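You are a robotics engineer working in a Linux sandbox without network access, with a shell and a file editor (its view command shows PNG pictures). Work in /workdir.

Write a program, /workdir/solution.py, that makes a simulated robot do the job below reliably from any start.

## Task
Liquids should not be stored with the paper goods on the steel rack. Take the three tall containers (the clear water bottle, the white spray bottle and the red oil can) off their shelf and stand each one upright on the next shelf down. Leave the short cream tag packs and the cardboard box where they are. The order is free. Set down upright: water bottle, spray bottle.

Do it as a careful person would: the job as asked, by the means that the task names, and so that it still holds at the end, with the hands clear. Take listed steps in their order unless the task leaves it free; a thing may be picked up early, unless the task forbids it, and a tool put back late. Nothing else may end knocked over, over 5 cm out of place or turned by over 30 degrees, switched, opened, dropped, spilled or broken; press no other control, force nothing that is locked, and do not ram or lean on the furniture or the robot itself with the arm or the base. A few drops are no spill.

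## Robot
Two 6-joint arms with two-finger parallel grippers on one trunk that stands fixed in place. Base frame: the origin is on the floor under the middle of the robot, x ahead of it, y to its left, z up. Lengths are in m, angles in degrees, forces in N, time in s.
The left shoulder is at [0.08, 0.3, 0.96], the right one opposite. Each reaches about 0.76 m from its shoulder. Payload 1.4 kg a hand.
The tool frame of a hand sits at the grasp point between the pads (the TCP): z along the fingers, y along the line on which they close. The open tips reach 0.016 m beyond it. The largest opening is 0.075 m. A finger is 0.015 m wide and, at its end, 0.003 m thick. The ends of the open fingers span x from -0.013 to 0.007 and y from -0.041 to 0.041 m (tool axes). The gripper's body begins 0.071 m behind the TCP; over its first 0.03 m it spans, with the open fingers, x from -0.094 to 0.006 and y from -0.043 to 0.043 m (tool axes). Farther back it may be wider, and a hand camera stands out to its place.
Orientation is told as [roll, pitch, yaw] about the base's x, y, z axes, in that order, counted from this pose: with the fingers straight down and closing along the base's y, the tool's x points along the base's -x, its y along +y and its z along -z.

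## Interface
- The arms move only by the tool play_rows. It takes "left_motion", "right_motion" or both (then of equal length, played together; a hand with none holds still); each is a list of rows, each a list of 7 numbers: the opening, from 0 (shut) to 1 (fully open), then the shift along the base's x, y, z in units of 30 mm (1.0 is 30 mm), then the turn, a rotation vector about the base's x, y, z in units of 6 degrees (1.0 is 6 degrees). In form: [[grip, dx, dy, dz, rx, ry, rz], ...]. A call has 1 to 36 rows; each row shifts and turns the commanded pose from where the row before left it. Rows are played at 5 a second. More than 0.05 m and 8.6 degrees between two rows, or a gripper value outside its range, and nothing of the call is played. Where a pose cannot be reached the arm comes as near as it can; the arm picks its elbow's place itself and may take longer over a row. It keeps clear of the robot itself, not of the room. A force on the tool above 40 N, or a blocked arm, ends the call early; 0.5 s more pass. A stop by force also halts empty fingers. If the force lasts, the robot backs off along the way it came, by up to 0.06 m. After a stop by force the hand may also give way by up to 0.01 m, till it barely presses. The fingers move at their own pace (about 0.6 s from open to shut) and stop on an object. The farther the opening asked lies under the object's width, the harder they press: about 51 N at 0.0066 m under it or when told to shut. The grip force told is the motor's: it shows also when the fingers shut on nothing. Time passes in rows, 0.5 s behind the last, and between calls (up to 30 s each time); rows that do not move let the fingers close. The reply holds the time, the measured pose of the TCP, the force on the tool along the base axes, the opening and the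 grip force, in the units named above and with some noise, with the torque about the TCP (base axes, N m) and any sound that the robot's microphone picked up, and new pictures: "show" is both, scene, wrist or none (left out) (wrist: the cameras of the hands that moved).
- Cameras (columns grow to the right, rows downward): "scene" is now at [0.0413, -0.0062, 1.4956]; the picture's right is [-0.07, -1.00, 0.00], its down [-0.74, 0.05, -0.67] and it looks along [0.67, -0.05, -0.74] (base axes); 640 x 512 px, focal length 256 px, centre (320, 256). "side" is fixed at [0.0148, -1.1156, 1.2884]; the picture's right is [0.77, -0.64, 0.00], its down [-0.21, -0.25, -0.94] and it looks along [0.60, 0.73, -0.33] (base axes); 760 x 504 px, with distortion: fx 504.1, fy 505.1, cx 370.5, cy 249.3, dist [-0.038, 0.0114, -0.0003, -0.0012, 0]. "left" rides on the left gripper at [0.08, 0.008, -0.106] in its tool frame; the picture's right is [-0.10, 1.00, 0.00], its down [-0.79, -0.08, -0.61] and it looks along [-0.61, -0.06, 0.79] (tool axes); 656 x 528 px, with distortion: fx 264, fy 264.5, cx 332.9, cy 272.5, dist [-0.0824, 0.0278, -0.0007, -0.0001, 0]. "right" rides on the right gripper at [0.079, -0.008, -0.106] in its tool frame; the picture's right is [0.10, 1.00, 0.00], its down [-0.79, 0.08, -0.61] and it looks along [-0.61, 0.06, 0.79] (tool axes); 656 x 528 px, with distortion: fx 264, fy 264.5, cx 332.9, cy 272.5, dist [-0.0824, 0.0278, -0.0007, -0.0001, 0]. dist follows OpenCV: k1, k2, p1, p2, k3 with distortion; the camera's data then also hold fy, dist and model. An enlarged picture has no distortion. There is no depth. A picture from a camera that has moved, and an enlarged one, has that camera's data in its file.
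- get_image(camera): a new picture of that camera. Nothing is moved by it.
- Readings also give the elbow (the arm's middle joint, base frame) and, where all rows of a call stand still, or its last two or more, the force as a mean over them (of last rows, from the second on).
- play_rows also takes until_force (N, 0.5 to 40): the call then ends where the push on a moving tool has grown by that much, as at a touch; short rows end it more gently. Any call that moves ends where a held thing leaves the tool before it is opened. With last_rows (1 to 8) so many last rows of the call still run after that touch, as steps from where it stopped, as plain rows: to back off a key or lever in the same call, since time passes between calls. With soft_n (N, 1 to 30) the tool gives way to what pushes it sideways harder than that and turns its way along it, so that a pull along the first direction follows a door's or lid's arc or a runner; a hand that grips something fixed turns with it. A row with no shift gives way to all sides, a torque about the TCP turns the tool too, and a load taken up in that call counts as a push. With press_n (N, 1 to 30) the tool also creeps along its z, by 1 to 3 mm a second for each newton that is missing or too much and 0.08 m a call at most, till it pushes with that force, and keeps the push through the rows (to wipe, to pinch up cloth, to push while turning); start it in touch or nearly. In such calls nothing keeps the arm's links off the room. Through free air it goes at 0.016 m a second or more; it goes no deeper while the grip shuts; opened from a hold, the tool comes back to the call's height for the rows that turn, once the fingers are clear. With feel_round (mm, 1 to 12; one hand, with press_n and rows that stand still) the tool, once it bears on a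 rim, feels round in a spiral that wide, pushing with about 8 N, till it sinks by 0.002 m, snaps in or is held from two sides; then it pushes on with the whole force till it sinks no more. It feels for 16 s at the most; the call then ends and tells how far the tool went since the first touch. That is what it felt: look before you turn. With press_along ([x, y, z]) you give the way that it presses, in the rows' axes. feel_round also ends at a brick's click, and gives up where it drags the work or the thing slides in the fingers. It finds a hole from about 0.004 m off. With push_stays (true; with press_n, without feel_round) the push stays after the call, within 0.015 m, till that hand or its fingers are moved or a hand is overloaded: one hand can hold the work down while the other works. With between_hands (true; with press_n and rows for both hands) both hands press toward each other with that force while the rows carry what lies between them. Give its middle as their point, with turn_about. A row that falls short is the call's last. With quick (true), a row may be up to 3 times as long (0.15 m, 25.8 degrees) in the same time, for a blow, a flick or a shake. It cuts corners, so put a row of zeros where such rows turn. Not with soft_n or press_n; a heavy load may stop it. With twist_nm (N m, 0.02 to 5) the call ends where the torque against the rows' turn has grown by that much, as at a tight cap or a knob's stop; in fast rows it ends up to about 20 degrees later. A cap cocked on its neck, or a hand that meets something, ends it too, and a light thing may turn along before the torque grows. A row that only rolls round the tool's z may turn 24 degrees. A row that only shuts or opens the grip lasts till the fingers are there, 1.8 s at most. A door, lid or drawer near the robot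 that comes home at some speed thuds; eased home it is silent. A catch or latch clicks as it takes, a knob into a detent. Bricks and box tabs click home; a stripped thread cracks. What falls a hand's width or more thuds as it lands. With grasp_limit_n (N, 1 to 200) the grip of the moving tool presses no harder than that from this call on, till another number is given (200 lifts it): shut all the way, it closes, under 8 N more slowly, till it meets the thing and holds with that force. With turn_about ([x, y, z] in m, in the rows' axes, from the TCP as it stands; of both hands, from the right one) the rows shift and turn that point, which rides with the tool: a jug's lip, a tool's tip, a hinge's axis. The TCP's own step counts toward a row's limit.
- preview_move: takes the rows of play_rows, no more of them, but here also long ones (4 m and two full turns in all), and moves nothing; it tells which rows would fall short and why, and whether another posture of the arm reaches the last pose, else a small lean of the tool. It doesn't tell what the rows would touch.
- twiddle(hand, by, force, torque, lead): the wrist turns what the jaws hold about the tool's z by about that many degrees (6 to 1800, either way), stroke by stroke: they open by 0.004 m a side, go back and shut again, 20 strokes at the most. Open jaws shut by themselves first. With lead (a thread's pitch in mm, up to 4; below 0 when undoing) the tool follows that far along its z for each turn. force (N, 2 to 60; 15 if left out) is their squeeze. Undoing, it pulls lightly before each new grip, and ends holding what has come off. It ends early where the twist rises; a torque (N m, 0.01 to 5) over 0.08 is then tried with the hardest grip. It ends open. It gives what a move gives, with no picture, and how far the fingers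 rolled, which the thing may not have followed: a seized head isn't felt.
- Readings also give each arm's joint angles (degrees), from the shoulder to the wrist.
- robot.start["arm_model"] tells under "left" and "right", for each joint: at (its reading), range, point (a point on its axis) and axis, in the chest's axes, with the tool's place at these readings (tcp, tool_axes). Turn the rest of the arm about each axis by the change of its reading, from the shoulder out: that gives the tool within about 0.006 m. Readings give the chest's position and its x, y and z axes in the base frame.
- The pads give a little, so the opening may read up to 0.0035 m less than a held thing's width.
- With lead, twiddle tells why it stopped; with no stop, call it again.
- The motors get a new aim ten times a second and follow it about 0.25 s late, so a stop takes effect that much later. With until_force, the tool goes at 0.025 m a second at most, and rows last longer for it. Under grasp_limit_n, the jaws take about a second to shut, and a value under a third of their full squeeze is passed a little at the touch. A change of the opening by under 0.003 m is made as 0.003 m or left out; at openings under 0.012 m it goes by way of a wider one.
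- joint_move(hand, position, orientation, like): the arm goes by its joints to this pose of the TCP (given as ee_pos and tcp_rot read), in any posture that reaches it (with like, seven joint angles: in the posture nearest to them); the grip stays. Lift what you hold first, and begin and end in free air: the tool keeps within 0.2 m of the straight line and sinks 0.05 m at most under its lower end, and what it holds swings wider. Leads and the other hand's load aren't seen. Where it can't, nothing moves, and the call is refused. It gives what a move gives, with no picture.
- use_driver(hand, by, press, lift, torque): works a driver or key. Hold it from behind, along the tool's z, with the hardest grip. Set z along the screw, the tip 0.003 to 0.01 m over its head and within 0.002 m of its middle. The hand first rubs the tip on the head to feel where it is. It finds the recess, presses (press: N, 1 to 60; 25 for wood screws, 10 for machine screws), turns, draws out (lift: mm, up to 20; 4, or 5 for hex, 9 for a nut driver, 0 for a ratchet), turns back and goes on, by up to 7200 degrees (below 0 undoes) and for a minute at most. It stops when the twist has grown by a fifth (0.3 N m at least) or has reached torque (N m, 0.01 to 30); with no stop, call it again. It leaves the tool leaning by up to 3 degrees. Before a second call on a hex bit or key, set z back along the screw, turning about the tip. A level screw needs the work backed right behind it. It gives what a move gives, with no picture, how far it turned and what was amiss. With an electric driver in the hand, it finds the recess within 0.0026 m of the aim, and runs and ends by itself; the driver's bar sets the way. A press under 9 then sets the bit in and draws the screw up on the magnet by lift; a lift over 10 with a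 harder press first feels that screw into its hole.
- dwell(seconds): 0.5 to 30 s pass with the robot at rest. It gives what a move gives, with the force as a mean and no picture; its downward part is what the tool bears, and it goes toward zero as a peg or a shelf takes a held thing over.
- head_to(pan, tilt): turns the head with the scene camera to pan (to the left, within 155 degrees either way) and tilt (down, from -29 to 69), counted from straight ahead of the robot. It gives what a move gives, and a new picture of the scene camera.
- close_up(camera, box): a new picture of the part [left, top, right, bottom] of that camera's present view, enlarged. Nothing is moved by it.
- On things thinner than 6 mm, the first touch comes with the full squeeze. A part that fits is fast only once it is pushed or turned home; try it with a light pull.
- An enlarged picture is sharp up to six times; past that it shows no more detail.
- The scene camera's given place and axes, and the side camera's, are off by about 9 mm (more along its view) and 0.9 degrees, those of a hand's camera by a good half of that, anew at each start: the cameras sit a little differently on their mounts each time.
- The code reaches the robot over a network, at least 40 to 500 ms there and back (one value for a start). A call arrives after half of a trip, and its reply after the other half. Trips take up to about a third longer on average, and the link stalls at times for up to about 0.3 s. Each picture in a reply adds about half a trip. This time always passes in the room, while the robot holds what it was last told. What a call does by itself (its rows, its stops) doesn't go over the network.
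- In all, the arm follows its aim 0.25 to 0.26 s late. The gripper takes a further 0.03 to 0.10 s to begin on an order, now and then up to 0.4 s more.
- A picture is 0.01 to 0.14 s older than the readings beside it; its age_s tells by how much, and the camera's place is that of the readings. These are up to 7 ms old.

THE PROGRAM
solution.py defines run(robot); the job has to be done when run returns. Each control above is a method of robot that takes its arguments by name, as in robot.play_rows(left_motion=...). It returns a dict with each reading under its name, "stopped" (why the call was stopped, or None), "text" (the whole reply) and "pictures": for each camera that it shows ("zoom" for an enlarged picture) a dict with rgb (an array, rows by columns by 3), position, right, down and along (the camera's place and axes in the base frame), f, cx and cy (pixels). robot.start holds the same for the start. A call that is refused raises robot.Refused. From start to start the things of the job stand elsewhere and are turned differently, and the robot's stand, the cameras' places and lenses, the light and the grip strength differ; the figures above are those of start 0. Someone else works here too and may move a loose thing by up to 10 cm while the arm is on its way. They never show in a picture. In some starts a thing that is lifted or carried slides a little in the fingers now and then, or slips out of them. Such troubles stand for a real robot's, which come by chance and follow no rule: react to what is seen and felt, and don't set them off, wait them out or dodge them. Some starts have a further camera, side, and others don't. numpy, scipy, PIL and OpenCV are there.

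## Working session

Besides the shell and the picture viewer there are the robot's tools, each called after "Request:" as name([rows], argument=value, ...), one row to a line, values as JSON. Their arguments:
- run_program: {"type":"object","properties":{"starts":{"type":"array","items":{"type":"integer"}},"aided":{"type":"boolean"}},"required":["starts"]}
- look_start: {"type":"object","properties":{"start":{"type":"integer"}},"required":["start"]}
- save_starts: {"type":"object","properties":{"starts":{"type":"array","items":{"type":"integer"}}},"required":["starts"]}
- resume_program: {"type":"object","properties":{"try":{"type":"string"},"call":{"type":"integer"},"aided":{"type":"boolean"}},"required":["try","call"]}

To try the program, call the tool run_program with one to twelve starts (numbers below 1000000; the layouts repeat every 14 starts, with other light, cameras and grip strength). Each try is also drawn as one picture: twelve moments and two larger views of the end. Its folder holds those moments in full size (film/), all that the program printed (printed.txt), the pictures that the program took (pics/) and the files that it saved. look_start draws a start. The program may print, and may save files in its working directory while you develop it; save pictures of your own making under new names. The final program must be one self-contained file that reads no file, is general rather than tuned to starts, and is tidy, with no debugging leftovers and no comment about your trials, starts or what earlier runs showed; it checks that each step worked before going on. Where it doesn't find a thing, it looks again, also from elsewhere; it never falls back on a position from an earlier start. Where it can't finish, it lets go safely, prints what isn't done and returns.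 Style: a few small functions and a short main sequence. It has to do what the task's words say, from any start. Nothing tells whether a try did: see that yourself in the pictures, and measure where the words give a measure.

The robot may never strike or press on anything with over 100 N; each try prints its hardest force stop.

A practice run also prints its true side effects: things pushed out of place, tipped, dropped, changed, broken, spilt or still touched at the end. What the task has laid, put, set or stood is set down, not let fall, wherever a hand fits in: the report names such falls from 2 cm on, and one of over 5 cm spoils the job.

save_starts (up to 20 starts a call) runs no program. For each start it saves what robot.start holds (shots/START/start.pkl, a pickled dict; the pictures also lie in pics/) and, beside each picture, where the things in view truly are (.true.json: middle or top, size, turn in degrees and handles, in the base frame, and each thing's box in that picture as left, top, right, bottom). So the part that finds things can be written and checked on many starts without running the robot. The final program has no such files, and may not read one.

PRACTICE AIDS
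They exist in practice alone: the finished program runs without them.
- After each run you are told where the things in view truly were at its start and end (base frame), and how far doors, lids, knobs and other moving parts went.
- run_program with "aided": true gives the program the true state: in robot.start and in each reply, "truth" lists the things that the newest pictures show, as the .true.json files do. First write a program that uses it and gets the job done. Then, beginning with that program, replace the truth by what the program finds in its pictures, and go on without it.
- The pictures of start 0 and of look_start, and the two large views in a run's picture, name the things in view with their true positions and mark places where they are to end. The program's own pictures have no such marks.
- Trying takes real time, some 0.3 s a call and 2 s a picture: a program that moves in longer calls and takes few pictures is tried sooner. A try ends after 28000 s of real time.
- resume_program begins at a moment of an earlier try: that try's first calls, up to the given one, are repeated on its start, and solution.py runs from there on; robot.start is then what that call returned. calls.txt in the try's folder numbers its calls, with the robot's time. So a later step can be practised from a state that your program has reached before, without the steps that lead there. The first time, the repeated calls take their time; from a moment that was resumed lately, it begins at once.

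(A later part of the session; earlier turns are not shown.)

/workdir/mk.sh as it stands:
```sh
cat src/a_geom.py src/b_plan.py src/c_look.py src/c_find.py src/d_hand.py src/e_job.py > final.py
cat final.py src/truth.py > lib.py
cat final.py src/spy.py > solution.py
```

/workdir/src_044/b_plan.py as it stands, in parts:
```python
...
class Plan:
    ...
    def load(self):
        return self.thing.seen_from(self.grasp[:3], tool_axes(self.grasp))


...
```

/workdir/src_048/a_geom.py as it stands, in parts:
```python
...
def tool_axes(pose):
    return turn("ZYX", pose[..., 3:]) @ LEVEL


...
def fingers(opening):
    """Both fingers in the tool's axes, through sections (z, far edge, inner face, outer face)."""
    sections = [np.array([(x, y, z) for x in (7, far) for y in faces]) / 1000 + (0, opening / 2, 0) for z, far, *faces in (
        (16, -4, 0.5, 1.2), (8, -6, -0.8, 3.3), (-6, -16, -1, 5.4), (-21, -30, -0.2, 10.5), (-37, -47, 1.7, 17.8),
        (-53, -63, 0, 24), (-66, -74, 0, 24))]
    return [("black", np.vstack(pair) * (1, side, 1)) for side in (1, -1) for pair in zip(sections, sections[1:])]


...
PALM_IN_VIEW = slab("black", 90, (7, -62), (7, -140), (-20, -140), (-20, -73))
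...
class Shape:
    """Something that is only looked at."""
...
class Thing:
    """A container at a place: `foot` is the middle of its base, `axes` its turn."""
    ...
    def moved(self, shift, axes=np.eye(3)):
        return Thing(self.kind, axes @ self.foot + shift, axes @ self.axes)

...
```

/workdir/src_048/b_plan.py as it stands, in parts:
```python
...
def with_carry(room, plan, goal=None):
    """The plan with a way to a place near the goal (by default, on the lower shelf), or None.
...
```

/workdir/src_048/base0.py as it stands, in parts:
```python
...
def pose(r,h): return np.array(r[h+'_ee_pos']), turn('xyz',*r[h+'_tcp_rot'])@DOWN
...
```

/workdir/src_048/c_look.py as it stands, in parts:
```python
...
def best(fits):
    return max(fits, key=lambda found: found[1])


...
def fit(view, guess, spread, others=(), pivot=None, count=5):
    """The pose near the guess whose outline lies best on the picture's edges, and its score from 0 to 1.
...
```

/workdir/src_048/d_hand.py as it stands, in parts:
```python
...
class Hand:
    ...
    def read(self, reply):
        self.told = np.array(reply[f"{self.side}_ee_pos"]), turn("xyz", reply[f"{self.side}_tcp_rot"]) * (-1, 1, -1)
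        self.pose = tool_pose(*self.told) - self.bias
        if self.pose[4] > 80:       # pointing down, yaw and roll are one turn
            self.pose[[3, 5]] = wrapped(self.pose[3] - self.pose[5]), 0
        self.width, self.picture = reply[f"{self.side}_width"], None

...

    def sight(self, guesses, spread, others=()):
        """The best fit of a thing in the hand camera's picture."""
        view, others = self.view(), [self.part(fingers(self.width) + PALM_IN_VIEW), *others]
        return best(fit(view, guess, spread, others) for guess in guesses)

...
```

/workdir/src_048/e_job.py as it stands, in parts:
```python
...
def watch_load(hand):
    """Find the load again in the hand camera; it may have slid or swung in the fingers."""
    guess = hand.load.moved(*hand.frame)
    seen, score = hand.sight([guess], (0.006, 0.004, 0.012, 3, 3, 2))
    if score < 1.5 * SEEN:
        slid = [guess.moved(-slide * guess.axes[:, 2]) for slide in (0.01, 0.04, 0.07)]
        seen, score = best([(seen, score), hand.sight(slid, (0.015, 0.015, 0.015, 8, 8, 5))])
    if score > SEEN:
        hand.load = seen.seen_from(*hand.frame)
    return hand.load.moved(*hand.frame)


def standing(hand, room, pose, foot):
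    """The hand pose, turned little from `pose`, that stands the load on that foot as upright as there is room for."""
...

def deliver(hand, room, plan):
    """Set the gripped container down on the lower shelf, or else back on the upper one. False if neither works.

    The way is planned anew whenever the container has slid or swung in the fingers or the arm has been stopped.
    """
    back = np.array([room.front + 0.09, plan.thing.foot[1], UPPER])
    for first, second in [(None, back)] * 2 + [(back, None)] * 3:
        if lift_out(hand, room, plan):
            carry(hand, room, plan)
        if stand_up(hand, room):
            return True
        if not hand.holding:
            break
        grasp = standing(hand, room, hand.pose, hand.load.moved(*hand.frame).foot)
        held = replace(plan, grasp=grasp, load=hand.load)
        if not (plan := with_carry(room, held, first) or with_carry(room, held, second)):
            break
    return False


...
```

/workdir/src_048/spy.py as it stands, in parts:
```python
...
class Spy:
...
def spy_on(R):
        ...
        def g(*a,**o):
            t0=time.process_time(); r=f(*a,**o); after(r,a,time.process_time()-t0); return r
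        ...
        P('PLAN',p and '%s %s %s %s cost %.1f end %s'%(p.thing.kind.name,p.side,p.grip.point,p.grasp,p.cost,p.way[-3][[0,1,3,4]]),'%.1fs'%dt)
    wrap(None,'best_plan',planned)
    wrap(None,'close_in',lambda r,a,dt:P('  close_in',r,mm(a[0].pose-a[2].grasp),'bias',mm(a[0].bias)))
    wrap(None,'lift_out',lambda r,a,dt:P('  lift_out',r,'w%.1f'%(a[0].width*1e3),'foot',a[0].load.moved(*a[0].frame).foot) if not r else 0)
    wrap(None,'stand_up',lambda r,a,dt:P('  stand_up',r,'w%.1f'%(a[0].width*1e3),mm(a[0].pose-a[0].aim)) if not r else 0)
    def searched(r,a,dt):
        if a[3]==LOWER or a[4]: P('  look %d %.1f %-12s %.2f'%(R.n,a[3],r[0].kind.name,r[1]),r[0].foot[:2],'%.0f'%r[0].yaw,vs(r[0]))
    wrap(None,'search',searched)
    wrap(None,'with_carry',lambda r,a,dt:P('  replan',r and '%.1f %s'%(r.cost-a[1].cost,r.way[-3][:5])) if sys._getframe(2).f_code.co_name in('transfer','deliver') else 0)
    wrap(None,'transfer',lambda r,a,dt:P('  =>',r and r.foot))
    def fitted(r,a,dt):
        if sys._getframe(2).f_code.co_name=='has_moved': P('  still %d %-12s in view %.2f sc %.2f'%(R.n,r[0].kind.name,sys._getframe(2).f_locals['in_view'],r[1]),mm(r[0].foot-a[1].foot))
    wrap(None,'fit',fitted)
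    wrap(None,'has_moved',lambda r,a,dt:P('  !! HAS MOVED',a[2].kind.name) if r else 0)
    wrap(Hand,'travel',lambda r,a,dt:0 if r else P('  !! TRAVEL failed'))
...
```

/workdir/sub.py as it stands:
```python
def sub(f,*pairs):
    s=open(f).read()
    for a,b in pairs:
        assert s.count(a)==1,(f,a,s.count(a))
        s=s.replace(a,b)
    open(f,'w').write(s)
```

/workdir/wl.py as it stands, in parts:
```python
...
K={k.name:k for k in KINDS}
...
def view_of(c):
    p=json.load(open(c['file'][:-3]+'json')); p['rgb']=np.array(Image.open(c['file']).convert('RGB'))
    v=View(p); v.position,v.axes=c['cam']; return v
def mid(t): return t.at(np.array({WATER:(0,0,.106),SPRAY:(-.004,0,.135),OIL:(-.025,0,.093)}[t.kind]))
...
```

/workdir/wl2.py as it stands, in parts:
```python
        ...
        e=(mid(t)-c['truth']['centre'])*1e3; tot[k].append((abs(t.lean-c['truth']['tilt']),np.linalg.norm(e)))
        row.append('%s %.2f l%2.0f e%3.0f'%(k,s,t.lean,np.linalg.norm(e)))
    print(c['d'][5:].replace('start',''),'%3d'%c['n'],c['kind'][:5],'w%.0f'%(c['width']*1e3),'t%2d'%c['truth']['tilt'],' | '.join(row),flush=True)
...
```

```bash
cd /workdir && export OMP_NUM_THREADS=1 && cat > wl3.py <<'E'
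from wl import *
import time, lib
C=[c for c in pickle.load(open('wl.pkl','rb')) if c['two'] and c['width']<.07]
C=[c for c in C if abs(mid(Thing(K[c['kind']],c['gfoot'],c['gaxes']))[2]-c['truth']['centre'][2])>.015 or c['d'].endswith('244') or c['kind']=='oil can' or c['d'].endswith('143')]
A=(.015,.015,.015,8,8,5); B=(.008,.008,.015,7,7,4); S=(.005,.005,.008,5,5,3)
def a(v,g,o,p): return best(fit(v,g.moved(-x*g.axes[:,2]),A,o) for x in (.01,.04,.07))
def ab(v,g,o,p): return best(fit(v,g.moved(-x*g.axes[:,2]),sp,o,pv) for x in (.01,.04,.07) for sp,pv in ((A,None),(B,p)))
def again(v,g,o,p):
    r=a(v,g,o,p); return best([r,fit(v,r[0],B,o,p,10)])
def big(v,g,o,p): return best(fit(v,g.moved(-x*g.axes[:,2]),B,o,p,15) for x in (.01,.04,.07))
def fine(v,g,o,p): return best(fit(v,g.moved(-x*g.axes[:,2]),(.01,.01,.01,7,7,4),o,p) for x in np.arange(0,.1,.015))
V=dict(a=a,ab=ab,again=again,big=big,fine=fine); T={k:0 for k in V}
for c in C:
    v=view_of(c); g=Thing(K[c['kind']],c['gfoot'],c['gaxes']); fr=c['pose'][:3],tool_axes(c['pose'])
    others=[Thing(Shape(fingers(c['width'])+PALM_IN_VIEW),*fr)]; row=[]
    first=Thing(g.kind,c['foot'],c['axes']),c['score']
    for k,f in V.items():
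        t0=time.time(); t,s=best([first,f(v,g,others,fr[0])]); T[k]+=(time.time()-t0)/len(C)
        e=(mid(t)-c['truth']['centre'])*1e3
        row.append('%s %.2f l%2.0f e%3.0f'%(k,s,t.lean,np.linalg.norm(e)))
    print(c['d'][5:].replace('start',''),'%3d'%c['n'],c['kind'][:5],'w%.0f'%(c['width']*1e3),'t%2d'%c['truth']['tilt'],' | '.join(row),flush=True)
print(T)
E
python3 wl3.py
```

```text
037_143 107 spray w30 t15 a 0.48 l11 e 18 | ab 0.48 l11 e 18 | again 0.48 l11 e 18 | big 0.48 l11 e 18 | fine 0.48 l11 e 18
037_143 148 spray w30 t14 a 0.44 l11 e 19 | ab 0.44 l11 e 19 | again 0.44 l11 e 19 | big 0.44 l11 e 20 | fine 0.44 l11 e 20
037_143 189 spray w32 t10 a 0.79 l 9 e 17 | ab 0.79 l 9 e 17 | again 0.79 l 9 e 17 | big 0.79 l 9 e 17 | fine 0.79 l 9 e 17
043_201  56 spray w54 t 3 a 0.59 l 2 e 10 | ab 0.59 l 2 e 10 | again 0.87 l 3 e  5 | big 0.49 l 7 e  5 | fine 0.85 l 7 e 10
044_212  63 spray w35 t12 a 0.61 l 9 e  6 | ab 0.64 l 9 e  8 | again 0.69 l 9 e  5 | big 0.64 l 9 e  8 | fine 0.64 l 9 e  8
044_222 168 water w29 t 0 a 0.75 l 2 e  9 | ab 0.75 l 2 e  9 | again 0.76 l 2 e  9 | big 0.76 l 2 e  9 | fine 0.75 l 2 e  9
046_205  26 water w41 t 2 a 0.66 l 3 e 17 | ab 0.67 l 3 e 17 | again 0.69 l 4 e 17 | big 0.68 l 4 e 17 | fine 0.68 l 4 e 17
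046_209  29 spray w34 t10 a 0.66 l 4 e 22 | ab 0.66 l 4 e 22 | again 0.66 l 4 e 22 | big 0.63 l 4 e 23 | fine 0.64 l 4 e 23
046_209  66 oil c w8 t 3 a 0.73 l 8 e  9 | ab 0.73 l 8 e  9 | again 0.74 l 9 e  9 | big 0.55 l 6 e  8 | fine 0.73 l 4 e  7
046_212  26 water w30 t 1 a 0.76 l 2 e  4 | ab 0.76 l 2 e  4 | again 0.76 l 2 e  4 | big 0.75 l 2 e  4 | fine 0.69 l 1 e  5
046_222  26 water w27 t 9 a 0.73 l 7 e 10 | ab 0.82 l 7 e 11 | again 0.79 l 7 e 10 | big 0.74 l 7 e 11 | fine 0.82 l 8 e 10
048_243  98 water w26 t11 a 0.62 l11 e 14 | ab 0.62 l11 e 14 | again 0.62 l11 e 14 | big 0.54 l 5 e 15 | fine 0.54 l 6 e 16
048_244 149 spray w38 t 0 a 0.47 l12 e 12 | ab 0.47 l12 e 12 | again 0.68 l 4 e  6 | big 0.47 l13 e 15 | fine 0.68 l 3 e  6
048_244 152 spray w38 t11 a 0.48 l 1 e 11 | ab 0.89 l10 e 11 | again 0.89 l10 e 11 | big 0.90 l10 e 11 | fine 0.85 l11 e 11
{'a': 0.7086480685642789, 'ab': 1.3880843945911951, 'again': 1.1623076370784218, 'big': 2.0988016639436995, 'fine': 1.64479090486254}
```

```bash
cd /workdir && export OMP_NUM_THREADS=1 && python3 - <<'E'
s=open('wl3.py').read()
s=s.replace("V=dict(a=a,ab=ab,again=again,big=big,fine=fine)","""def ag(sp,piv,n):
    def f(v,g,o,p):
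        r=a(v,g,o,p); return best([r,fit(v,r[0],sp,o,p if piv else None,n)])
    return f
V=dict(p10=ag(B,1,10),p5=ag(B,1,5),c5=ag(B,0,5),cA=ag(A,0,5),pS=ag(S,1,5))""")
open('wl4.py','w').write(s)
E
python3 wl4.py
```

```text
037_143 107 spray w30 t15 p10 0.48 l11 e 18 | p5 0.48 l11 e 18 | c5 0.48 l11 e 18 | cA 0.48 l11 e 18 | pS 0.48 l11 e 18
037_143 148 spray w30 t14 p10 0.44 l11 e 19 | p5 0.44 l11 e 19 | c5 0.44 l12 e 18 | cA 0.44 l11 e 19 | pS 0.44 l12 e 19
037_143 189 spray w32 t10 p10 0.79 l 9 e 17 | p5 0.79 l 9 e 17 | c5 0.79 l 9 e 17 | cA 0.79 l 9 e 17 | pS 0.79 l 9 e 17
043_201  56 spray w54 t 3 p10 0.87 l 3 e  5 | p5 0.86 l 2 e  5 | c5 0.86 l 2 e  5 | cA 0.86 l 3 e  5 | pS 0.87 l 3 e  5
044_212  63 spray w35 t12 p10 0.69 l 9 e  5 | p5 0.69 l 9 e  5 | c5 0.69 l 9 e  5 | cA 0.69 l 9 e  5 | pS 0.69 l 9 e  6
044_222 168 water w29 t 0 p10 0.76 l 2 e  9 | p5 0.76 l 2 e  9 | c5 0.75 l 2 e  9 | cA 0.75 l 2 e  9 | pS 0.75 l 2 e  9
046_205  26 water w41 t 2 p10 0.69 l 4 e 17 | p5 0.69 l 4 e 17 | c5 0.68 l 4 e 17 | cA 0.66 l 3 e 17 | pS 0.68 l 4 e 17
046_209  29 spray w34 t10 p10 0.66 l 4 e 22 | p5 0.66 l 4 e 22 | c5 0.66 l 4 e 22 | cA 0.66 l 4 e 22 | pS 0.66 l 4 e 22
046_209  66 oil c w8 t 3 p10 0.74 l 9 e  9 | p5 0.74 l 9 e  9 | c5 0.74 l 9 e  9 | cA 0.76 l 8 e  9 | pS 0.74 l 9 e  9
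046_212  26 water w30 t 1 p10 0.76 l 2 e  4 | p5 0.76 l 3 e  3 | c5 0.76 l 2 e  4 | cA 0.76 l 2 e  4 | pS 0.76 l 3 e  3
046_222  26 water w27 t 9 p10 0.79 l 7 e 10 | p5 0.79 l 7 e 10 | c5 0.79 l 7 e 11 | cA 0.79 l 7 e 11 | pS 0.80 l 7 e 10
048_243  98 water w26 t11 p10 0.62 l11 e 14 | p5 0.62 l11 e 14 | c5 0.62 l11 e 14 | cA 0.62 l11 e 14 | pS 0.62 l11 e 14
048_244 149 spray w38 t 0 p10 0.68 l 4 e  6 | p5 0.65 l 4 e  7 | c5 0.49 l20 e 16 | cA 0.56 l 9 e 16 | pS 0.49 l11 e 10
048_244 152 spray w38 t11 p10 0.89 l10 e 11 | p5 0.62 l10 e  4 | c5 0.48 l 1 e 11 | cA 0.84 l12 e 10 | pS 0.56 l 9 e  8
{'p10': 1.2109887429646082, 'p5': 0.969160795211792, 'c5': 0.9753253630229406, 'cA': 0.9664113180977958, 'pS': 0.9583380733217512}
```

```bash
cd /workdir && export OMP_NUM_THREADS=1 && python3 - <<'E'
from sub import sub
sub('src/d_hand.py',
("""    def sight(self, guesses, spread, others=()):""","""    def sight(self, guesses, spread, others=(), **options):"""),
("""        return best(fit(view, guess, spread, others) for guess in guesses)""","""        return best(fit(view, guess, spread, others, **options) for guess in guesses)"""))
sub('src/e_job.py',
("""        seen, score = best([(seen, score), hand.sight(slid, (0.015, 0.015, 0.015, 8, 8, 5))])
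""","""        seen, score = best([(seen, score), hand.sight(slid, (0.015, 0.015, 0.015, 8, 8, 5))])
        seen, score = best([(seen, score), hand.sight([seen], (0.008, 0.008, 0.015, 7, 7, 4), pivot=hand.pose[:3], count=10)])
"""),
("""def deliver(hand, room, plan):""","""def plan_anew(hand, room, plan, goals):
    \"\"\"A way from where the load hangs now to one of the goals, with it as upright as there is room for; or None.\"\"\"
    upright = standing(hand, room, hand.pose, hand.load.moved(*hand.frame).foot)
    for grasp, goal in product(np.linspace(upright, hand.pose, 3), goals):
        if found := with_carry(room, replace(plan, grasp=grasp, load=hand.load), goal):
            return found
    return None


def deliver(hand, room, plan):"""),
("""    for first, second in [(None, back)] * 2 + [(back, None)] * 3:""","""    for goals in [(None, back)] * 2 + [(back, None)] * 3:"""),
("""        if not hand.holding:
            break
        grasp = standing(hand, room, hand.pose, hand.load.moved(*hand.frame).foot)
        held = replace(plan, grasp=grasp, load=hand.load)
        if not (plan := with_carry(room, held, first) or with_carry(room, held, second)):
            break
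""","""        if not (plan := hand.holding and plan_anew(hand, room, plan, goals)):
            break
"""))
sub('src/spy.py',("in('transfer','deliver')","in('transfer','plan_anew')"))
E
sh mk.sh
```

```text
(no output)
```

Request:
run_program(starts=[243,244,247,248,249,250,251,252,253,254,255,256], aided=true)

```text
start 243: the program ran to its end; ended at 219 s after 122 calls; force stops 0; side effects: none; picture: runs/049_start243/film.png
truly, at the start (base frame, m): water bottle middle [0.669, 0.084, 1.054], turned 123.0 degrees; fourth rack shelf top [0.715, -0.15, 0.524], turned -90.0 degrees; spray bottle middle [0.602, -0.02, 1.083], turned 164.0 degrees; oil can middle [0.584, -0.129, 1.041], turned -179.0 degrees; small tag pack middle [0.58, 0.308, 0.966], turned -4.0 degrees; extra large tag pack middle [0.58, -0.287, 0.966], turned 3.0 degrees; small tag pack middle [0.58, 0.223, 0.966], turned -3.0 degrees
truly, at the end (base frame, m): water bottle middle [0.594, 0.271, 0.63], turned 159.0 degrees; fourth rack shelf top [0.715, -0.15, 0.524], turned -90.0 degrees; spray bottle middle [0.618, 0.066, 0.659], turned 177.0 degrees; oil can middle [0.625, -0.212, 0.617], turned 166.0 degrees; extra large tag pack middle [0.58, -0.287, 0.966], turned 3.0 degrees; small tag pack middle [0.58, 0.308, 0.966], turned -4.0 degrees; small tag pack middle [0.58, 0.223, 0.966], turned -3.0 degrees; lid middle [0.594, 0.271, 0.734], turned 159.0 degrees; packing carton middle [0.677, -0.532, 1.008], turned -90.0 degrees
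truly, parts that move: spray bottle trigger turns from 0 (shut) to 20 (open) degrees: -0 at the start, -0 to -0 on the way, -0 at the end; cardboard box left flap turns from -90 (shut) to 60 (open) degrees: 7 at the start, 7 to 7 on the way, 7 at the end
water bottle: stands on the lower shelf
spray bottle: stands on the lower shelf
oil can: stands on the lower shelf

start 244: the program ran to its end; ended at 362 s after 193 calls; force stops 0; side effects: none; picture: runs/049_start244/film.png
truly, at the start (base frame, m): water bottle middle [0.694, 0.177, 1.054], turned 109.0 degrees; fourth rack shelf top [0.715, -0.15, 0.524], turned -90.0 degrees; spray bottle middle [0.567, 0.109, 1.083], turned 148.0 degrees; oil can middle [0.605, -0.053, 1.041], turned -17.0 degrees; small tag pack middle [0.58, 0.345, 0.966], turned -3.0 degrees; small tag pack middle [0.58, 0.43, 0.966], turned -4.0 degrees; extra large tag pack middle [0.58, -0.165, 0.966], turned 3.0 degrees
truly, at the end (base frame, m): water bottle middle [0.639, 0.335, 0.63], turned 134.0 degrees; fourth rack shelf top [0.715, -0.15, 0.524], turned -90.0 degrees; spray bottle middle [0.599, 0.112, 0.659], turned 116.0 degrees; oil can middle [0.646, -0.163, 0.617], turned -69.0 degrees; small tag pack middle [0.58, 0.345, 0.966], turned -3.0 degrees; small tag pack middle [0.58, 0.43, 0.966], turned -4.0 degrees; extra large tag pack middle [0.58, -0.165, 0.966], turned 3.0 degrees; packing carton middle [0.677, -0.532, 1.008], turned -90.0 degrees; masking tape middle [0.576, 0.342, 1.384], turned -76.0 degrees
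truly, parts that move: spray bottle trigger turns from 0 (shut) to 20 (open) degrees: -0 at the start, -0 to -0 on the way, -0 at the end
water bottle: stands on the lower shelf
spray bottle: stands on the lower shelf
oil can: stands on the lower shelf

start 247: the program ran to its end; ended at 278 s after 153 calls; force stops 0; side effects: none; picture: runs/049_start247/film.png
truly, at the start (base frame, m): water bottle middle [0.544, 0.154, 1.054], turned -172.0 degrees; fourth rack shelf top [0.715, -0.2, 0.524], turned -90.0 degrees; spray bottle middle [0.647, 0.029, 1.083], turned 33.0 degrees; oil can middle [0.631, -0.161, 1.041], turned -178.0 degrees; small tag pack middle [0.58, 0.341, 0.966], turned -4.0 degrees; extra large tag pack middle [0.58, -0.254, 0.966], turned 3.0 degrees; small tag pack middle [0.58, 0.256, 0.966], turned -3.0 degrees; lid middle [0.544, 0.154, 1.158], turned -172.0 degrees
truly, at the end (base frame, m): water bottle middle [0.591, 0.252, 0.63], turned -143.0 degrees; fourth rack shelf top [0.715, -0.2, 0.524], turned -90.0 degrees; spray bottle middle [0.59, 0.087, 0.659], turned -7.0 degrees; oil can middle [0.621, -0.165, 0.617], turned -135.0 degrees; small tag pack middle [0.58, 0.341, 0.966], turned -4.0 degrees; small tag pack middle [0.58, 0.256, 0.966], turned -3.0 degrees; extra large tag pack middle [0.58, -0.254, 0.966], turned 3.0 degrees; lid middle [0.591, 0.252, 0.734], turned -143.0 degrees; spray bottle trigger middle [0.553, 0.091, 0.749], turned to -0.0 degrees (shut 0.0, open 20.0)
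truly, parts that move: spray bottle trigger turns from 0 (shut) to 20 (open) degrees: -0 at the start, -0 to -0 on the way, -0 at the end; cardboard box left flap turns from -90 (shut) to 60 (open) degrees: 7 at the start, 7 to 7 on the way, 7 at the end
water bottle: stands on the lower shelf
spray bottle: stands on the lower shelf
oil can: stands on the lower shelf

start 248: the program ran to its end; ended at 242 s after 127 calls; force stops 0; side effects: none; picture: runs/049_start248/film.png
truly, at the start (base frame, m): water bottle middle [0.686, 0.326, 1.054], turned 38.0 degrees; fourth rack shelf top [0.715, -0.1, 0.524], turned -90.0 degrees; spray bottle middle [0.622, 0.148, 1.083], turned 3.0 degrees; oil can middle [0.576, 0.021, 1.041], turned 171.0 degrees; small tag pack middle [0.58, 0.391, 0.966], turned -3.0 degrees; small tag pack middle [0.58, 0.476, 0.966], turned -4.0 degrees; extra large tag pack middle [0.58, -0.119, 0.966], turned 3.0 degrees; spray bottle trigger middle [0.585, 0.146, 1.173], turned to -0.0 degrees (shut 0.0, open 20.0); packing carton middle [0.677, -0.482, 1.008], turned -90.0 degrees; hand brush middle [0.59, -0.4, 0.563], turned -90.0 degrees
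truly, at the end (base frame, m): water bottle middle [0.591, 0.306, 0.63], turned 57.0 degrees; fourth rack shelf top [0.715, -0.1, 0.524], turned -90.0 degrees; spray bottle middle [0.689, 0.123, 0.659], turned 32.0 degrees; oil can middle [0.618, -0.192, 0.617], turned 138.0 degrees; small tag pack middle [0.58, 0.391, 0.966], turned -3.0 degrees; small tag pack middle [0.58, 0.476, 0.966], turned -4.0 degrees; extra large tag pack middle [0.58, -0.119, 0.966], turned 3.0 degrees; packing carton middle [0.677, -0.482, 1.008], turned -90.0 degrees; lid middle [0.591, 0.306, 0.734], turned 57.0 degrees
truly, parts that move: spray bottle trigger turns from 0 (shut) to 20 (open) degrees: -0 at the start, -0 to -0 on the way, -0 at the end; cardboard box left flap turns from -90 (shut) to 60 (open) degrees: 7 at the start, 7 to 7 on the way, 7 at the end; cardboard box front flap turns from -90 (shut) to 60 (open) degrees: 6 at the start, 6 to 6 on the way, 6 at the end
water bottle: stands on the lower shelf
spray bottle: stands on the lower shelf
oil can: stands on the lower shelf

start 249: the program ran to its end; ended at 259 s after 129 calls; force stops 0; side effects: none; picture: runs/049_start249/film.png
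truly, at the start (base frame, m): water bottle middle [0.707, 0.054, 1.054], turned -80.0 degrees; fourth rack shelf top [0.715, -0.2, 0.524], turned -90.0 degrees; spray bottle middle [0.64, -0.118, 1.083], turned -16.0 degrees; oil can middle [0.625, -0.253, 1.041], turned 13.0 degrees; small tag pack middle [0.58, 0.228, 0.966], turned -4.0 degrees; extra large tag pack middle [0.58, -0.367, 0.966], turned 3.0 degrees; small tag pack middle [0.58, 0.143, 0.966], turned -3.0 degrees
truly, at the end (base frame, m): water bottle middle [0.624, 0.322, 0.63], turned -29.0 degrees; fourth rack shelf top [0.715, -0.2, 0.524], turned -90.0 degrees; spray bottle middle [0.611, 0.052, 0.659], turned 0.0 degrees; oil can middle [0.578, -0.163, 0.617], turned -14.0 degrees; extra large tag pack middle [0.58, -0.367, 0.966], turned 3.0 degrees; small tag pack middle [0.58, 0.228, 0.966], turned -4.0 degrees; small tag pack middle [0.58, 0.143, 0.966], turned -3.0 degrees
truly, parts that move: spray bottle trigger turns from 0 (shut) to 20 (open) degrees: -0 at the start, -0 to -0 on the way, -0 at the end
water bottle: stands on the lower shelf
spray bottle: stands on the lower shelf
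oil can: stands on the lower shelf

start 250: the program ran to its end; ended at 265 s after 122 calls; force stops 0; side effects: none; picture: runs/049_start250/film.png
truly, at the start (base frame, m): water bottle middle [0.548, 0.212, 1.054], turned 163.0 degrees; fourth rack shelf top [0.715, -0.1, 0.524], turned -90.0 degrees; spray bottle middle [0.577, 0.041, 1.083], turned 10.0 degrees; oil can middle [0.603, -0.083, 1.041], turned -158.0 degrees; small tag pack middle [0.624, 0.315, 0.966], turned -3.0 degrees; small tag pack middle [0.624, 0.4, 0.966], turned -4.0 degrees; extra large tag pack middle [0.624, -0.195, 0.966], turned 3.0 degrees; lid middle [0.548, 0.212, 1.158], turned 163.0 degrees; packing carton middle [0.677, -0.482, 1.008], turned -90.0 degrees; hand brush middle [0.59, -0.4, 0.563], turned -90.0 degrees
truly, at the end (base frame, m): water bottle middle [0.617, 0.311, 0.63], turned -168.0 degrees; fourth rack shelf top [0.715, -0.1, 0.524], turned -90.0 degrees; spray bottle middle [0.616, 0.071, 0.659], turned 2.0 degrees; oil can middle [0.644, -0.106, 0.617], turned -179.0 degrees; small tag pack middle [0.624, 0.315, 0.966], turned -3.0 degrees; small tag pack middle [0.624, 0.4, 0.966], turned -4.0 degrees; extra large tag pack middle [0.624, -0.195, 0.966], turned 3.0 degrees; packing carton middle [0.677, -0.482, 1.008], turned -90.0 degrees; lid middle [0.617, 0.311, 0.734], turned -168.0 degrees; masking tape middle [0.576, 0.392, 1.384], turned -76.0 degrees
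truly, parts that move: spray bottle trigger turns from 0 (shut) to 20 (open) degrees: -0 at the start, -0 to -0 on the way, -0 at the end; cardboard box left flap turns from -90 (shut) to 60 (open) degrees: 7 at the start, 7 to 7 on the way, 7 at the end
water bottle: stands on the lower shelf
spray bottle: stands on the lower shelf
oil can: stands on the lower shelf

start 251: the program ran to its end; ended at 284 s after 146 calls; force stops 0; side effects: none; picture: runs/049_start251/film.png
truly, at the start (base frame, m): water bottle middle [0.694, 0.124, 1.054], turned 90.0 degrees; fourth rack shelf top [0.715, -0.15, 0.524], turned -90.0 degrees; spray bottle middle [0.595, 0.061, 1.083], turned 77.0 degrees; oil can middle [0.712, -0.122, 1.041], turned -154.0 degrees; small tag pack middle [0.63, 0.265, 0.966], turned -3.0 degrees; small tag pack middle [0.63, 0.35, 0.966], turned -4.0 degrees; extra large tag pack middle [0.63, -0.245, 0.966], turned 3.0 degrees
truly, at the end (base frame, m): water bottle middle [0.598, 0.291, 0.63], turned 91.0 degrees; fourth rack shelf top [0.715, -0.15, 0.524], turned -90.0 degrees; spray bottle middle [0.613, 0.059, 0.659], turned 108.0 degrees; oil can middle [0.619, -0.207, 0.617], turned 146.0 degrees; small tag pack middle [0.63, 0.35, 0.966], turned -4.0 degrees; small tag pack middle [0.63, 0.265, 0.966], turned -3.0 degrees; extra large tag pack middle [0.63, -0.245, 0.966], turned 3.0 degrees; lid middle [0.598, 0.291, 0.734], turned 91.0 degrees; packing carton middle [0.677, -0.532, 1.008], turned -90.0 degrees
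truly, parts that move: spray bottle trigger turns from 0 (shut) to 20 (open) degrees: -0 at the start, -0 to -0 on the way, -0 at the end; cardboard box left flap turns from -90 (shut) to 60 (open) degrees: 7 at the start, 7 to 7 on the way, 7 at the end
water bottle: stands on the lower shelf
spray bottle: stands on the lower shelf
oil can: stands on the lower shelf

start 252: the program ran to its end; ended at 241 s after 125 calls; force stops 0; side effects: none; picture: runs/049_start252/film.png
truly, at the start (base frame, m): water bottle middle [0.72, 0.18, 1.054], turned 107.0 degrees; fourth rack shelf top [0.715, -0.15, 0.524], turned -90.0 degrees; spray bottle middle [0.652, 0.025, 1.083], turned 9.0 degrees; oil can middle [0.626, -0.12, 1.041], turned 0.0 degrees; small tag pack middle [0.626, 0.265, 0.966], turned -3.0 degrees; small tag pack middle [0.626, 0.35, 0.966], turned -4.0 degrees; extra large tag pack middle [0.626, -0.245, 0.966], turned 3.0 degrees
truly, at the end (base frame, m): water bottle middle [0.618, 0.267, 0.63], turned 142.0 degrees; fourth rack shelf top [0.715, -0.15, 0.524], turned -90.0 degrees; spray bottle middle [0.618, 0.123, 0.659], turned 15.0 degrees; oil can middle [0.59, -0.112, 0.617], turned 61.0 degrees; small tag pack middle [0.626, 0.35, 0.966], turned -4.0 degrees; small tag pack middle [0.626, 0.265, 0.966], turned -3.0 degrees; extra large tag pack middle [0.626, -0.245, 0.966], turned 3.0 degrees; packing carton middle [0.677, -0.532, 1.008], turned -90.0 degrees; lid middle [0.618, 0.267, 0.734], turned 142.0 degrees; masking tape middle [0.576, 0.342, 1.384], turned -76.0 degrees; spray bottle trigger middle [0.583, 0.114, 0.749], turned to -0.0 degrees (shut 0.0, open 20.0)
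truly, parts that move: spray bottle trigger turns from 0 (shut) to 20 (open) degrees: -0 at the start, -0 to -0 on the way, -0 at the end
water bottle: stands on the lower shelf
spray bottle: stands on the lower shelf
oil can: stands on the lower shelf

start 253: the program ran to its end; ended at 294 s after 131 calls; force stops 0; side effects: none; picture: runs/049_start253/film.png
truly, at the start (base frame, m): water bottle middle [0.567, 0.147, 1.054], turned 124.0 degrees; fourth rack shelf top [0.715, -0.15, 0.524], turned -90.0 degrees; spray bottle middle [0.709, 0.107, 1.083], turned 29.0 degrees; oil can middle [0.592, -0.082, 1.041], turned -77.0 degrees; small tag pack middle [0.697, 0.265, 0.966], turned -3.0 degrees; extra large tag pack middle [0.697, -0.245, 0.966], turned 3.0 degrees; small tag pack middle [0.697, 0.35, 0.966], turned -4.0 degrees; lid middle [0.567, 0.147, 1.158], turned 124.0 degrees
truly, at the end (base frame, m): water bottle middle [0.629, 0.284, 0.63], turned 162.0 degrees; fourth rack shelf top [0.715, -0.15, 0.524], turned -90.0 degrees; spray bottle middle [0.682, 0.049, 0.659], turned 24.0 degrees; oil can middle [0.6, -0.168, 0.617], turned -87.0 degrees; small tag pack middle [0.697, 0.35, 0.966], turned -4.0 degrees; small tag pack middle [0.697, 0.265, 0.966], turned -3.0 degrees; extra large tag pack middle [0.697, -0.245, 0.966], turned 3.0 degrees; packing carton middle [0.677, -0.532, 1.008], turned -90.0 degrees; lid middle [0.629, 0.284, 0.734], turned 162.0 degrees
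truly, parts that move: spray bottle trigger turns from 0 (shut) to 20 (open) degrees: -0 at the start, -0 to -0 on the way, -0 at the end
water bottle: stands on the lower shelf
spray bottle: stands on the lower shelf
oil can: stands on the lower shelf

start 254: the program ran to its end; ended at 290 s after 143 calls; force stops 0; side effects: none; picture: runs/049_start254/film.png
truly, at the start (base frame, m): water bottle middle [0.632, 0.206, 1.054], turned -140.0 degrees; fourth rack shelf top [0.715, -0.15, 0.524], turned -90.0 degrees; spray bottle middle [0.589, 0.057, 1.083], turned -128.0 degrees; oil can middle [0.657, -0.07, 1.041], turned -178.0 degrees; small tag pack middle [0.58, 0.317, 0.966], turned -3.0 degrees; small tag pack middle [0.58, 0.402, 0.966], turned -4.0 degrees; extra large tag pack middle [0.58, -0.193, 0.966], turned 3.0 degrees; lid middle [0.632, 0.206, 1.158], turned -140.0 degrees
truly, at the end (base frame, m): water bottle middle [0.626, 0.28, 0.63], turned -89.0 degrees; fourth rack shelf top [0.715, -0.15, 0.524], turned -90.0 degrees; spray bottle middle [0.619, 0.018, 0.659], turned -84.0 degrees; oil can middle [0.659, -0.161, 0.617], turned -134.0 degrees; small tag pack middle [0.58, 0.317, 0.966], turned -3.0 degrees; small tag pack middle [0.58, 0.402, 0.966], turned -4.0 degrees; extra large tag pack middle [0.58, -0.193, 0.966], turned 3.0 degrees; packing carton middle [0.677, -0.532, 1.008], turned -90.0 degrees; lid middle [0.626, 0.28, 0.734], turned -89.0 degrees; masking tape middle [0.576, 0.342, 1.384], turned -76.0 degrees
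truly, parts that move: spray bottle trigger turns from 0 (shut) to 20 (open) degrees: -0 at the start, -0 to -0 on the way, -0 at the end; cardboard box left flap turns from -90 (shut) to 60 (open) degrees: 7 at the start, 7 to 7 on the way, 7 at the end
water bottle: stands on the lower shelf
spray bottle: stands on the lower shelf
oil can: stands on the lower shelf

start 255: the program ran to its end; ended at 248 s after 125 calls; force stops 0; side effects: none; picture: runs/049_start255/film.png
truly, at the start (base frame, m): water bottle middle [0.593, 0.158, 1.054], turned 135.0 degrees; fourth rack shelf top [0.715, -0.1, 0.524], turned -90.0 degrees; spray bottle middle [0.7, 0.035, 1.083], turned -104.0 degrees; oil can middle [0.633, -0.131, 1.041], turned -11.0 degrees; small tag pack middle [0.58, 0.333, 0.966], turned -4.0 degrees; small tag pack middle [0.58, 0.248, 0.966], turned -3.0 degrees; extra large tag pack middle [0.58, -0.262, 0.966], turned 3.0 degrees; lid middle [0.593, 0.158, 1.158], turned 135.0 degrees; packing carton middle [0.677, -0.482, 1.008], turned -90.0 degrees; hand brush middle [0.59, -0.4, 0.563], turned -90.0 degrees
truly, at the end (base frame, m): water bottle middle [0.623, 0.27, 0.63], turned 178.0 degrees; fourth rack shelf top [0.715, -0.1, 0.524], turned -90.0 degrees; spray bottle middle [0.671, 0.102, 0.659], turned -70.0 degrees; oil can middle [0.648, -0.11, 0.617], turned -66.0 degrees; extra large tag pack middle [0.58, -0.262, 0.966], turned 3.0 degrees; small tag pack middle [0.58, 0.333, 0.966], turned -4.0 degrees; small tag pack middle [0.58, 0.248, 0.966], turned -3.0 degrees; packing carton middle [0.677, -0.482, 1.008], turned -90.0 degrees
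truly, parts that move: spray bottle trigger turns from 0 (shut) to 20 (open) degrees: -0 at the start, -0 to -0 on the way, -0 at the end
water bottle: stands on the lower shelf
spray bottle: stands on the lower shelf
oil can: stands on the lower shelf

start 256: the program ran to its end; ended at 281 s after 122 calls; force stops 0; side effects: none; picture: runs/049_start256/film.png
truly, at the start (base frame, m): water bottle middle [0.572, 0.178, 1.054], turned 129.0 degrees; fourth rack shelf top [0.715, -0.15, 0.524], turned -90.0 degrees; spray bottle middle [0.635, 0.018, 1.083], turned 88.0 degrees; oil can middle [0.584, -0.12, 1.041], turned -2.0 degrees; small tag pack middle [0.617, 0.265, 0.966], turned -3.0 degrees; small tag pack middle [0.617, 0.35, 0.966], turned -4.0 degrees; extra large tag pack middle [0.617, -0.245, 0.966], turned 3.0 degrees; lid middle [0.572, 0.178, 1.158], turned 129.0 degrees
truly, at the end (base frame, m): water bottle middle [0.622, 0.297, 0.63], turned 174.0 degrees; fourth rack shelf top [0.715, -0.15, 0.524], turned -90.0 degrees; spray bottle middle [0.603, -0.026, 0.659], turned 114.0 degrees; oil can middle [0.617, 0.112, 0.617], turned 16.0 degrees; small tag pack middle [0.617, 0.35, 0.966], turned -4.0 degrees; small tag pack middle [0.617, 0.265, 0.966], turned -3.0 degrees; extra large tag pack middle [0.617, -0.245, 0.966], turned 3.0 degrees; lid middle [0.622, 0.297, 0.734], turned 174.0 degrees; packing carton middle [0.677, -0.532, 1.008], turned -90.0 degrees; masking tape middle [0.576, 0.342, 1.384], turned -76.0 degrees
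truly, parts that move: spray bottle trigger turns from 0 (shut) to 20 (open) degrees: -0 at the start, -0 to -0 on the way, -0 at the end
water bottle: stands on the lower shelf
spray bottle: stands on the lower shelf
oil can: stands on the lower shelf
```

```bash
cd /workdir && export OMP_NUM_THREADS=1 && for d in runs/049_*; do echo "== $d"; grep -E '!!|False|None|lean (9|[1-9][0-9])| t(9|[1-9][0-9])$' $d/dev.txt | grep -v "^PLAN None" | cut -c1-170; done; python3 slips.py 049
```

```text
== runs/049_start243
== runs/049_start244
   !! 24 stopped in row 9 (left hand): the held thing left the tool; the commanded p
  lift_out False w30.7 foot [0.704 0.187 0.948]
  => None
   !! 135 stopped in row 8 (left hand): the held thing left the tool; the commanded p
  lift_out False w29.8 foot [0.697 0.188 0.948]
  => None
== runs/049_start247
   !! 27 stopped in row 10 (right hand): the held thing left the tool; the commanded
   29 lift_out sc 0.27 d [-15   1   2   0  -6  -1] lean 11 err [  0   0   0   0   0   0] w0.0 T [-16  22  85] y5 t0
  lift_out False w0.0 foot [ 0.63  -0.157  0.95 ]
  stand_up False w0.0 [  0   0   0   0   0   0]
  => None
   54 lift_out sc 0.59 d [  4  -5   3   2  -5  -1] lean 9 err [  6  -2   2  -0  -1  -0] w59.3 T [ 22 -12   8] y0 t3
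   54 lift_out sc 0.59 d [  4  -5  13   2  -5  -1] lean 9 err [  6  -2   2  -0  -1  -0] w59.3 T [ 22 -12   8] y0 t3
   54 lift_out sc 0.59 d [ -1  -0   0   1  -0  -4] lean 9 err [  6  -2   2  -0  -1  -0] w59.3 T [ 22 -11   8] y0 t3
== runs/049_start248
   !! 22 MOVED oil can [0.576, 0.021, 1.041] [0.577, 0.026, 1.041] 171.0 178.0 tilt 0
  103 stand_up sc 0.59 d [ -3   1  -1   1  -6   1] lean 5 err [  7   1   3  -0   0  -0] w29.9 T [  3  -6  -9] y-0 t11
  103 stand_up sc 0.72 d [ -2  -1   8   0  -8  -0] lean 8 err [  7   1   3  -0   0  -0] w29.9 T [ 13  -4  -8] y-2 t11
  103 stand_up sc 0.73 d [ -0   0  -0  -0  -0   0] lean 8 err [  7   1   3  -0   0  -0] w29.9 T [ 13  -4  -9] y-1 t11
== runs/049_start249
   !! 62 MOVED oil can [0.625, -0.253, 1.041] [0.633, -0.252, 1.041] 13.0 14.0 tilt 5
   66 lift_out sc 0.77 d [ -5  -2   5   1  -7   1] lean 10 err [  5   1  -7   0   1   2] w8.7 T [  7  34  15] y-1 t7
  lift_out False w8.7 foot [0.411 0.005 0.998]
   66 stand_up sc 0.77 d [ -1  -1  -0   0  -0   1] lean 11 err [  5   1  -7   0   1   2] w8.7 T [  7  35  15] y-1 t7
  stand_up False w8.7 [  5   1  -7   0   1   2]
== runs/049_start250
== runs/049_start251
  lift_out False w8.1 foot [ 0.415 -0.071  0.98 ]
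  stand_up False w8.1 [  6  -0  -9  -1   1   0]
   93 realign  sc 0.69 d [  4   4 -37   1  10   3] lean 10 err [ -3   5  -1   0   0  -0] w75.0 T [ -4   7 -34] y0 t0
   !! 97 MOVED water bottle [0.694, 0.124, 1.054] [0.703, 0.123, 1.055] 90.0 70.0 tilt 0
  close_in False [-13  -3  -4   0   0   0] bias [ 12   7 -18   3   8   1]
  => None
== runs/049_start252
   !! 62 MOVED oil can [0.626, -0.12, 1.041] [0.633, -0.12, 1.041] 0.0 0.0 tilt 4
== runs/049_start253
   !! 65 MOVED oil can [0.592, -0.082, 1.041] [0.596, -0.09, 1.041] -77.0 -77.0 tilt 4
   69 lift_out sc 0.82 d [ -3   4   7  -3  -7   0] lean 9 err [  4  -3 -11   0   2  -1] w8.1 T [  4  -8  12] y2 t6
  lift_out False w8.1 foot [ 0.38  -0.124  1.007]
   69 stand_up sc 0.80 d [ -1   1  -0  -0  -1  -1] lean 10 err [  4  -3 -11   0   2  -1] w8.1 T [  4  -8  12] y1 t6
  stand_up False w8.1 [  4  -3 -11   0   2  -1]
== runs/049_start254
   !! 96 stopped in row 9 (right hand): the held thing left the tool; the commanded 
   98 lift_out sc 0.13 d [-19   2   2  -4  -7   2] lean 13 err [  0   0   0   0   0   0] w0.0 T [-42  -7  85] y12 t0
  lift_out False w0.0 foot [ 0.621 -0.068  0.949]
  stand_up False w0.0 [  0   0   0   0   0   0]
  => None
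== runs/049_start255
   !! 59 MOVED oil can [0.633, -0.131, 1.041] [0.646, -0.133, 1.041] -11.0 -11.0 tilt 2
  lift_out False w6.7 foot [ 0.39  -0.156  0.985]
  stand_up False w6.7 [  9  -3 -12   1   2  -1]
== runs/049_start256
   !! 94 MOVED oil can [0.584, -0.12, 1.041] [0.591, -0.12, 1.041] -2.0 -2.0 tilt 3
049_start244 24 ['water bottle'] w 57.8 -> 30.7 rows 27 row 9 ( from [0.694 0.172 1.066] to [0.691 0.174 1.141]
049_start244 135 ['water bottle'] w 57.8 -> 29.8 rows 22 row 8 ( from [0.696 0.18  1.08 ] to [0.69  0.18  1.143]
049_start247 27 ['oil can'] w 8.4 -> 0.0 rows 20 row 10  from [ 0.617 -0.165  1.098] to [ 0.574 -0.145  1.18 ]
049_start254 96 ['oil can'] w 8.1 -> 0.0 rows 17 row 9 ( from [ 0.655 -0.074  1.085] to [ 0.6   -0.074  1.165]
== 049 12 starts 42 grips
```

```bash
cd /workdir && sed -n '/PLAN water/,$p' runs/049_start251/dev.txt | cut -c1-150 | head -24; echo; sed -n '/PLAN oil/,/=>/p' runs/049_start249/dev.txt | cut -c1-150; sed -n '/PLAN oil/,/=>/p' runs/049_start255/dev.txt | cut -c1-150
```

```text
PLAN water bottle left (0, 0.102) [  0.712   0.119   1.05  -15.583  18.      0.   ] cost 1.7 end [ 0.634  0.3   30.    18.   ] 3.2s
  still 93 water bottle in view 0.70 sc 0.71 [ -0  -0   0]
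   93 realign  sc 0.69 d [  4   4 -37   1  10   3] lean 10 err [ -3   5  -1   0   0  -0] w75.0 T [ -4   7 -34] y0 t0
   96 realign  sc 0.70 d [ -2   5   2   0   1   0] lean 1 err [  3  -4   5  -1  -1   0] w75.0 T [ 15   1   2] y0 t0
   !! 97 MOVED water bottle [0.694, 0.124, 1.054] [0.703, 0.123, 1.055] 90.0 70.0 tilt 0
  100 realign  sc 0.73 d [ 12   5   3   0   1   0] lean 1 err [  0  -1  -1   0   0   0] w75.0 T [ 21  -2   3] y0 t0
  close_in False [-13  -3  -4   0   0   0] bias [ 12   7 -18   3   8   1]
  => None
  zoom water bottle 0.72 [0.721 0.12 ] -2 T [ 18  -4   0] y0 t0
PLAN water bottle left (0, 0.116) [  0.721   0.12    1.064 -13.27    7.      0.   ] cost 5.0 end [ 0.604  0.33  45.     7.   ] 4.1s
  still 111 water bottle in view 0.73 sc 0.65 [ -0  -0   0]
  111 realign  sc 0.71 d [-11 -10  -3   1   1   1] lean 1 err [ -9   2  -4  -0   1   0] w75.0 T [  4  -9  -3] y0 t0
  114 realign  sc 0.70 d [  3   7  -2   0  -0  -1] lean 0 err [  3  -1   6   0  -1  -0] w75.0 T [ 23   3  -2] y0 t0
  117 realign  sc 0.70 d [  1   3  -1   0  -0   3] lean 0 err [ -1  -1  -1  -0  -0  -1] w75.0 T [ 21  -2  -1] y0 t0
  close_in True [ -3  -4  -1  -0  -0  -1] bias [  6   8 -23   3   8   1]
  replan 2.7 [ 0.605  0.295  0.679 30.     6.971]
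  122 lift_out sc 0.72 d [  4  -4   1   1  -4  -1] lean 7 err [  4   3  -3   0   0  -0] w58.0 T [ 14 -26  10] y0 t7
  125 stand_up sc 0.67 d [ -0   1  -4  -0   0   0] lean 3 err [  7   3  12   1  -1   1] w57.7 T [ 20   4   0] y0 t3
  132 let_go   sc 0.73 d [ -6  -6  -3   3   1   2] lean 4 err [  3  -1  -4  -0   0   0] w75.0 T [ 11   6  -0] y0 t0
  135 let_go   sc 0.71 d [-11  -6   3   1   0   1] lean 5 err [ -3   5  -8   1   1   1] w75.0 T [  9   2   3] y0 t0
  138 let_go   sc 0.75 d [  1  -1   7   0  -0  -0] lean 5 err [ -1   1   2   0  -0   0] w75.0 T [ 11   3  10] y0 t0
  => [0.609 0.294 0.524]
  look 147 0.5 water bottle 0.58 [0.615 0.286] -4 T [ 17  -5   0] y0 t0
  look 147 0.5 spray bottle 0.69 [0.624 0.056] 103 T [ 12  -6   0] y-5 t0

PLAN oil can right (-0.078, 0.183) [  0.596  -0.257   1.131   1.19    2.    -90.   ] cost 4.8 end [  0.588  -0.21  -45.      8.   ] 6.9s
  still 51 water bottle in view 1.00 sc 0.68 [ -0  -0   0]
  still 52 oil can      in view 0.93 sc 0.73 [ -0  -0  -0]
   52 realign  sc 0.76 d [ 14   5  -4   1   2   1] lean 3 err [ -1  -2   5   0   0   0] w74.7 T [ 29  15  -4] y0 t0
   55 realign  sc 0.75 d [ -3   0  -3   0   1  -1] lean 1 err [ -2   0  -6  -0   0  -0] w74.7 T [ 18   9  -3] y-1 t0
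   58 realign  sc 0.76 d [ -3   1  -1   0  -0  -0] lean 0 err [  1   1   4   0  -1   0] w74.7 T [ 21   9  -1] y-1 t0
   61 realign  sc 0.75 d [  1   0   0  -0   0  -0] lean 0 err [ -1  -1  -0  -0   0  -0] w74.7 T [ 24   7   0] y-1 t0
  close_in True [ -1  -1  -1  -0   0  -0] bias [  6  -4 -19   2   5  -1]
  replan 4.8 [  0.586  -0.21    0.754 -45.      8.205]
   !! 62 MOVED oil can [0.625, -0.253, 1.041] [0.633, -0.252, 1.041] 13.0 14.0 tilt 5
   66 lift_out sc 0.77 d [ -5  -2   5   1  -7   1] lean 10 err [  5   1  -7   0   1   2] w8.7 T [  7  34  15] y-1 t7
  lift_out False w8.7 foot [0.411 0.005 0.998]
   66 stand_up sc 0.77 d [ -1  -1  -0   0  -0   1] lean 11 err [  5   1  -7   0   1   2] w8.7 T [  7  35  15] y-1 t7
  stand_up False w8.7 [  5   1  -7   0   1   2]
  replan 2.7 [  0.552  -0.165   0.752 -30.     13.853]
   69 lift_out sc 0.80 d [ -2  -1   1   0  -0  -1] lean 7 err [  1   0  -4   0   1   1] w8.7 T [  2  26  11] y-2 t3
   72 stand_up sc 0.79 d [  2  -0   0  -0   0   0] lean 4 err [ 10   2  16  -1  -1   2] w8.7 T [ 20  -4  11] y-1 t3
   79 let_go   sc 0.81 d [ -3   6  -2  -3  -1   2] lean 4 err [  1   1  -2  -0   0  -0] w74.7 T [ 19 -11  11] y-2 t0
   82 let_go   sc 0.77 d [  7   0   1  -0   1  -0] lean 3 err [  1  -2  -4   1   0  -0] w74.7 T [ 21 -13  13] y-2 t0
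   85 let_go   sc 0.74 d [  8  -3   6  -1   1   0] lean 3 err [ -1  -1  -3  -0   0  -1] w74.7 T [ 22 -20  18] y-2 t0
  => [ 0.624 -0.189  0.524]
PLAN oil can left (-0.078, 0.183) [  0.589  -0.121   1.131  -5.112   2.    -90.   ] cost 2.8 end [  0.592  -0.049 -60.      2.   ] 7.4s
  still 51 spray bottle in view 0.96 sc 0.73 [  0   0  -0]
  still 52 oil can      in view 0.56 sc 0.50 [ -0  -0   0]
   52 realign  sc 0.81 d [  3  13   4  -3  -1   2] lean 3 err [ -1   5   0  -0  -0   0] w74.8 T [ 15   4   4] y3 t0
   55 realign  sc 0.81 d [ -1   5   0  -1  -1   1] lean 1 err [ -2  -2   5   0  -1  -0] w74.8 T [ 10   2   0] y2 t0
   58 realign  sc 0.83 d [ -3  -1   1   0  -1   1] lean 1 err [ -2  -1  -0   0  -0   0] w74.8 T [  8   1   1] y1 t0
  close_in True [  2   0  -0   0  -0   0] bias [-12   2  24   2  -3  -4]
  replan 3.7 [  0.623  -0.05    0.747 -60.      1.84 ]
   !! 59 MOVED oil can [0.633, -0.131, 1.041] [0.646, -0.133, 1.041] -11.0 -11.0 tilt 2
   63 lift_out sc 0.78 d [ 13   2   1   1  -2   2] lean 4 err [  9  -3 -12   1   2  -1] w6.7 T [ 15 -15  -3] y2 t7
  lift_out False w6.7 foot [ 0.39  -0.156  0.985]
   63 stand_up sc 0.78 d [ -1  -1  -0   0  -1   0] lean 4 err [  9  -3 -12   1   2  -1] w6.7 T [ 15 -15  -3] y2 t7
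  stand_up False w6.7 [  9  -3 -12   1   2  -1]
  replan 1.6 [  0.613  -0.065   0.745 -60.      3.298]
   66 lift_out sc 0.80 d [ -1  -1  -0   1  -0  -0] lean 4 err [  6  -1  -1   0   1   0] w6.7 T [ 16 -15  -5] y1 t7
   69 stand_up sc 0.82 d [  2   0   0   8  -0  -1] lean 8 err [  9  -1   1  -0   0  -1] w6.7 T [ 28  -6  -5] y1 t1
   76 let_go   sc 0.81 d [  2   3  -1  -1   0  -0] lean 6 err [  6  -2   0  -0   0  -0] w74.8 T [ 30  -8  -7] y1 t0
   79 let_go   sc 0.79 d [ -2  -3   2   0   1   0] lean 7 err [ -4   0 -17   0   1  -1] w74.8 T [ 27  -6  -4] y1 t0
   82 let_go   sc 0.77 d [  1   2  -2   0   1  -1] lean 7 err [ -0  -1   1  -0  -0  -0] w74.8 T [ 30  -3  -6] y0 t0
  => [ 0.688 -0.136  0.524]
```

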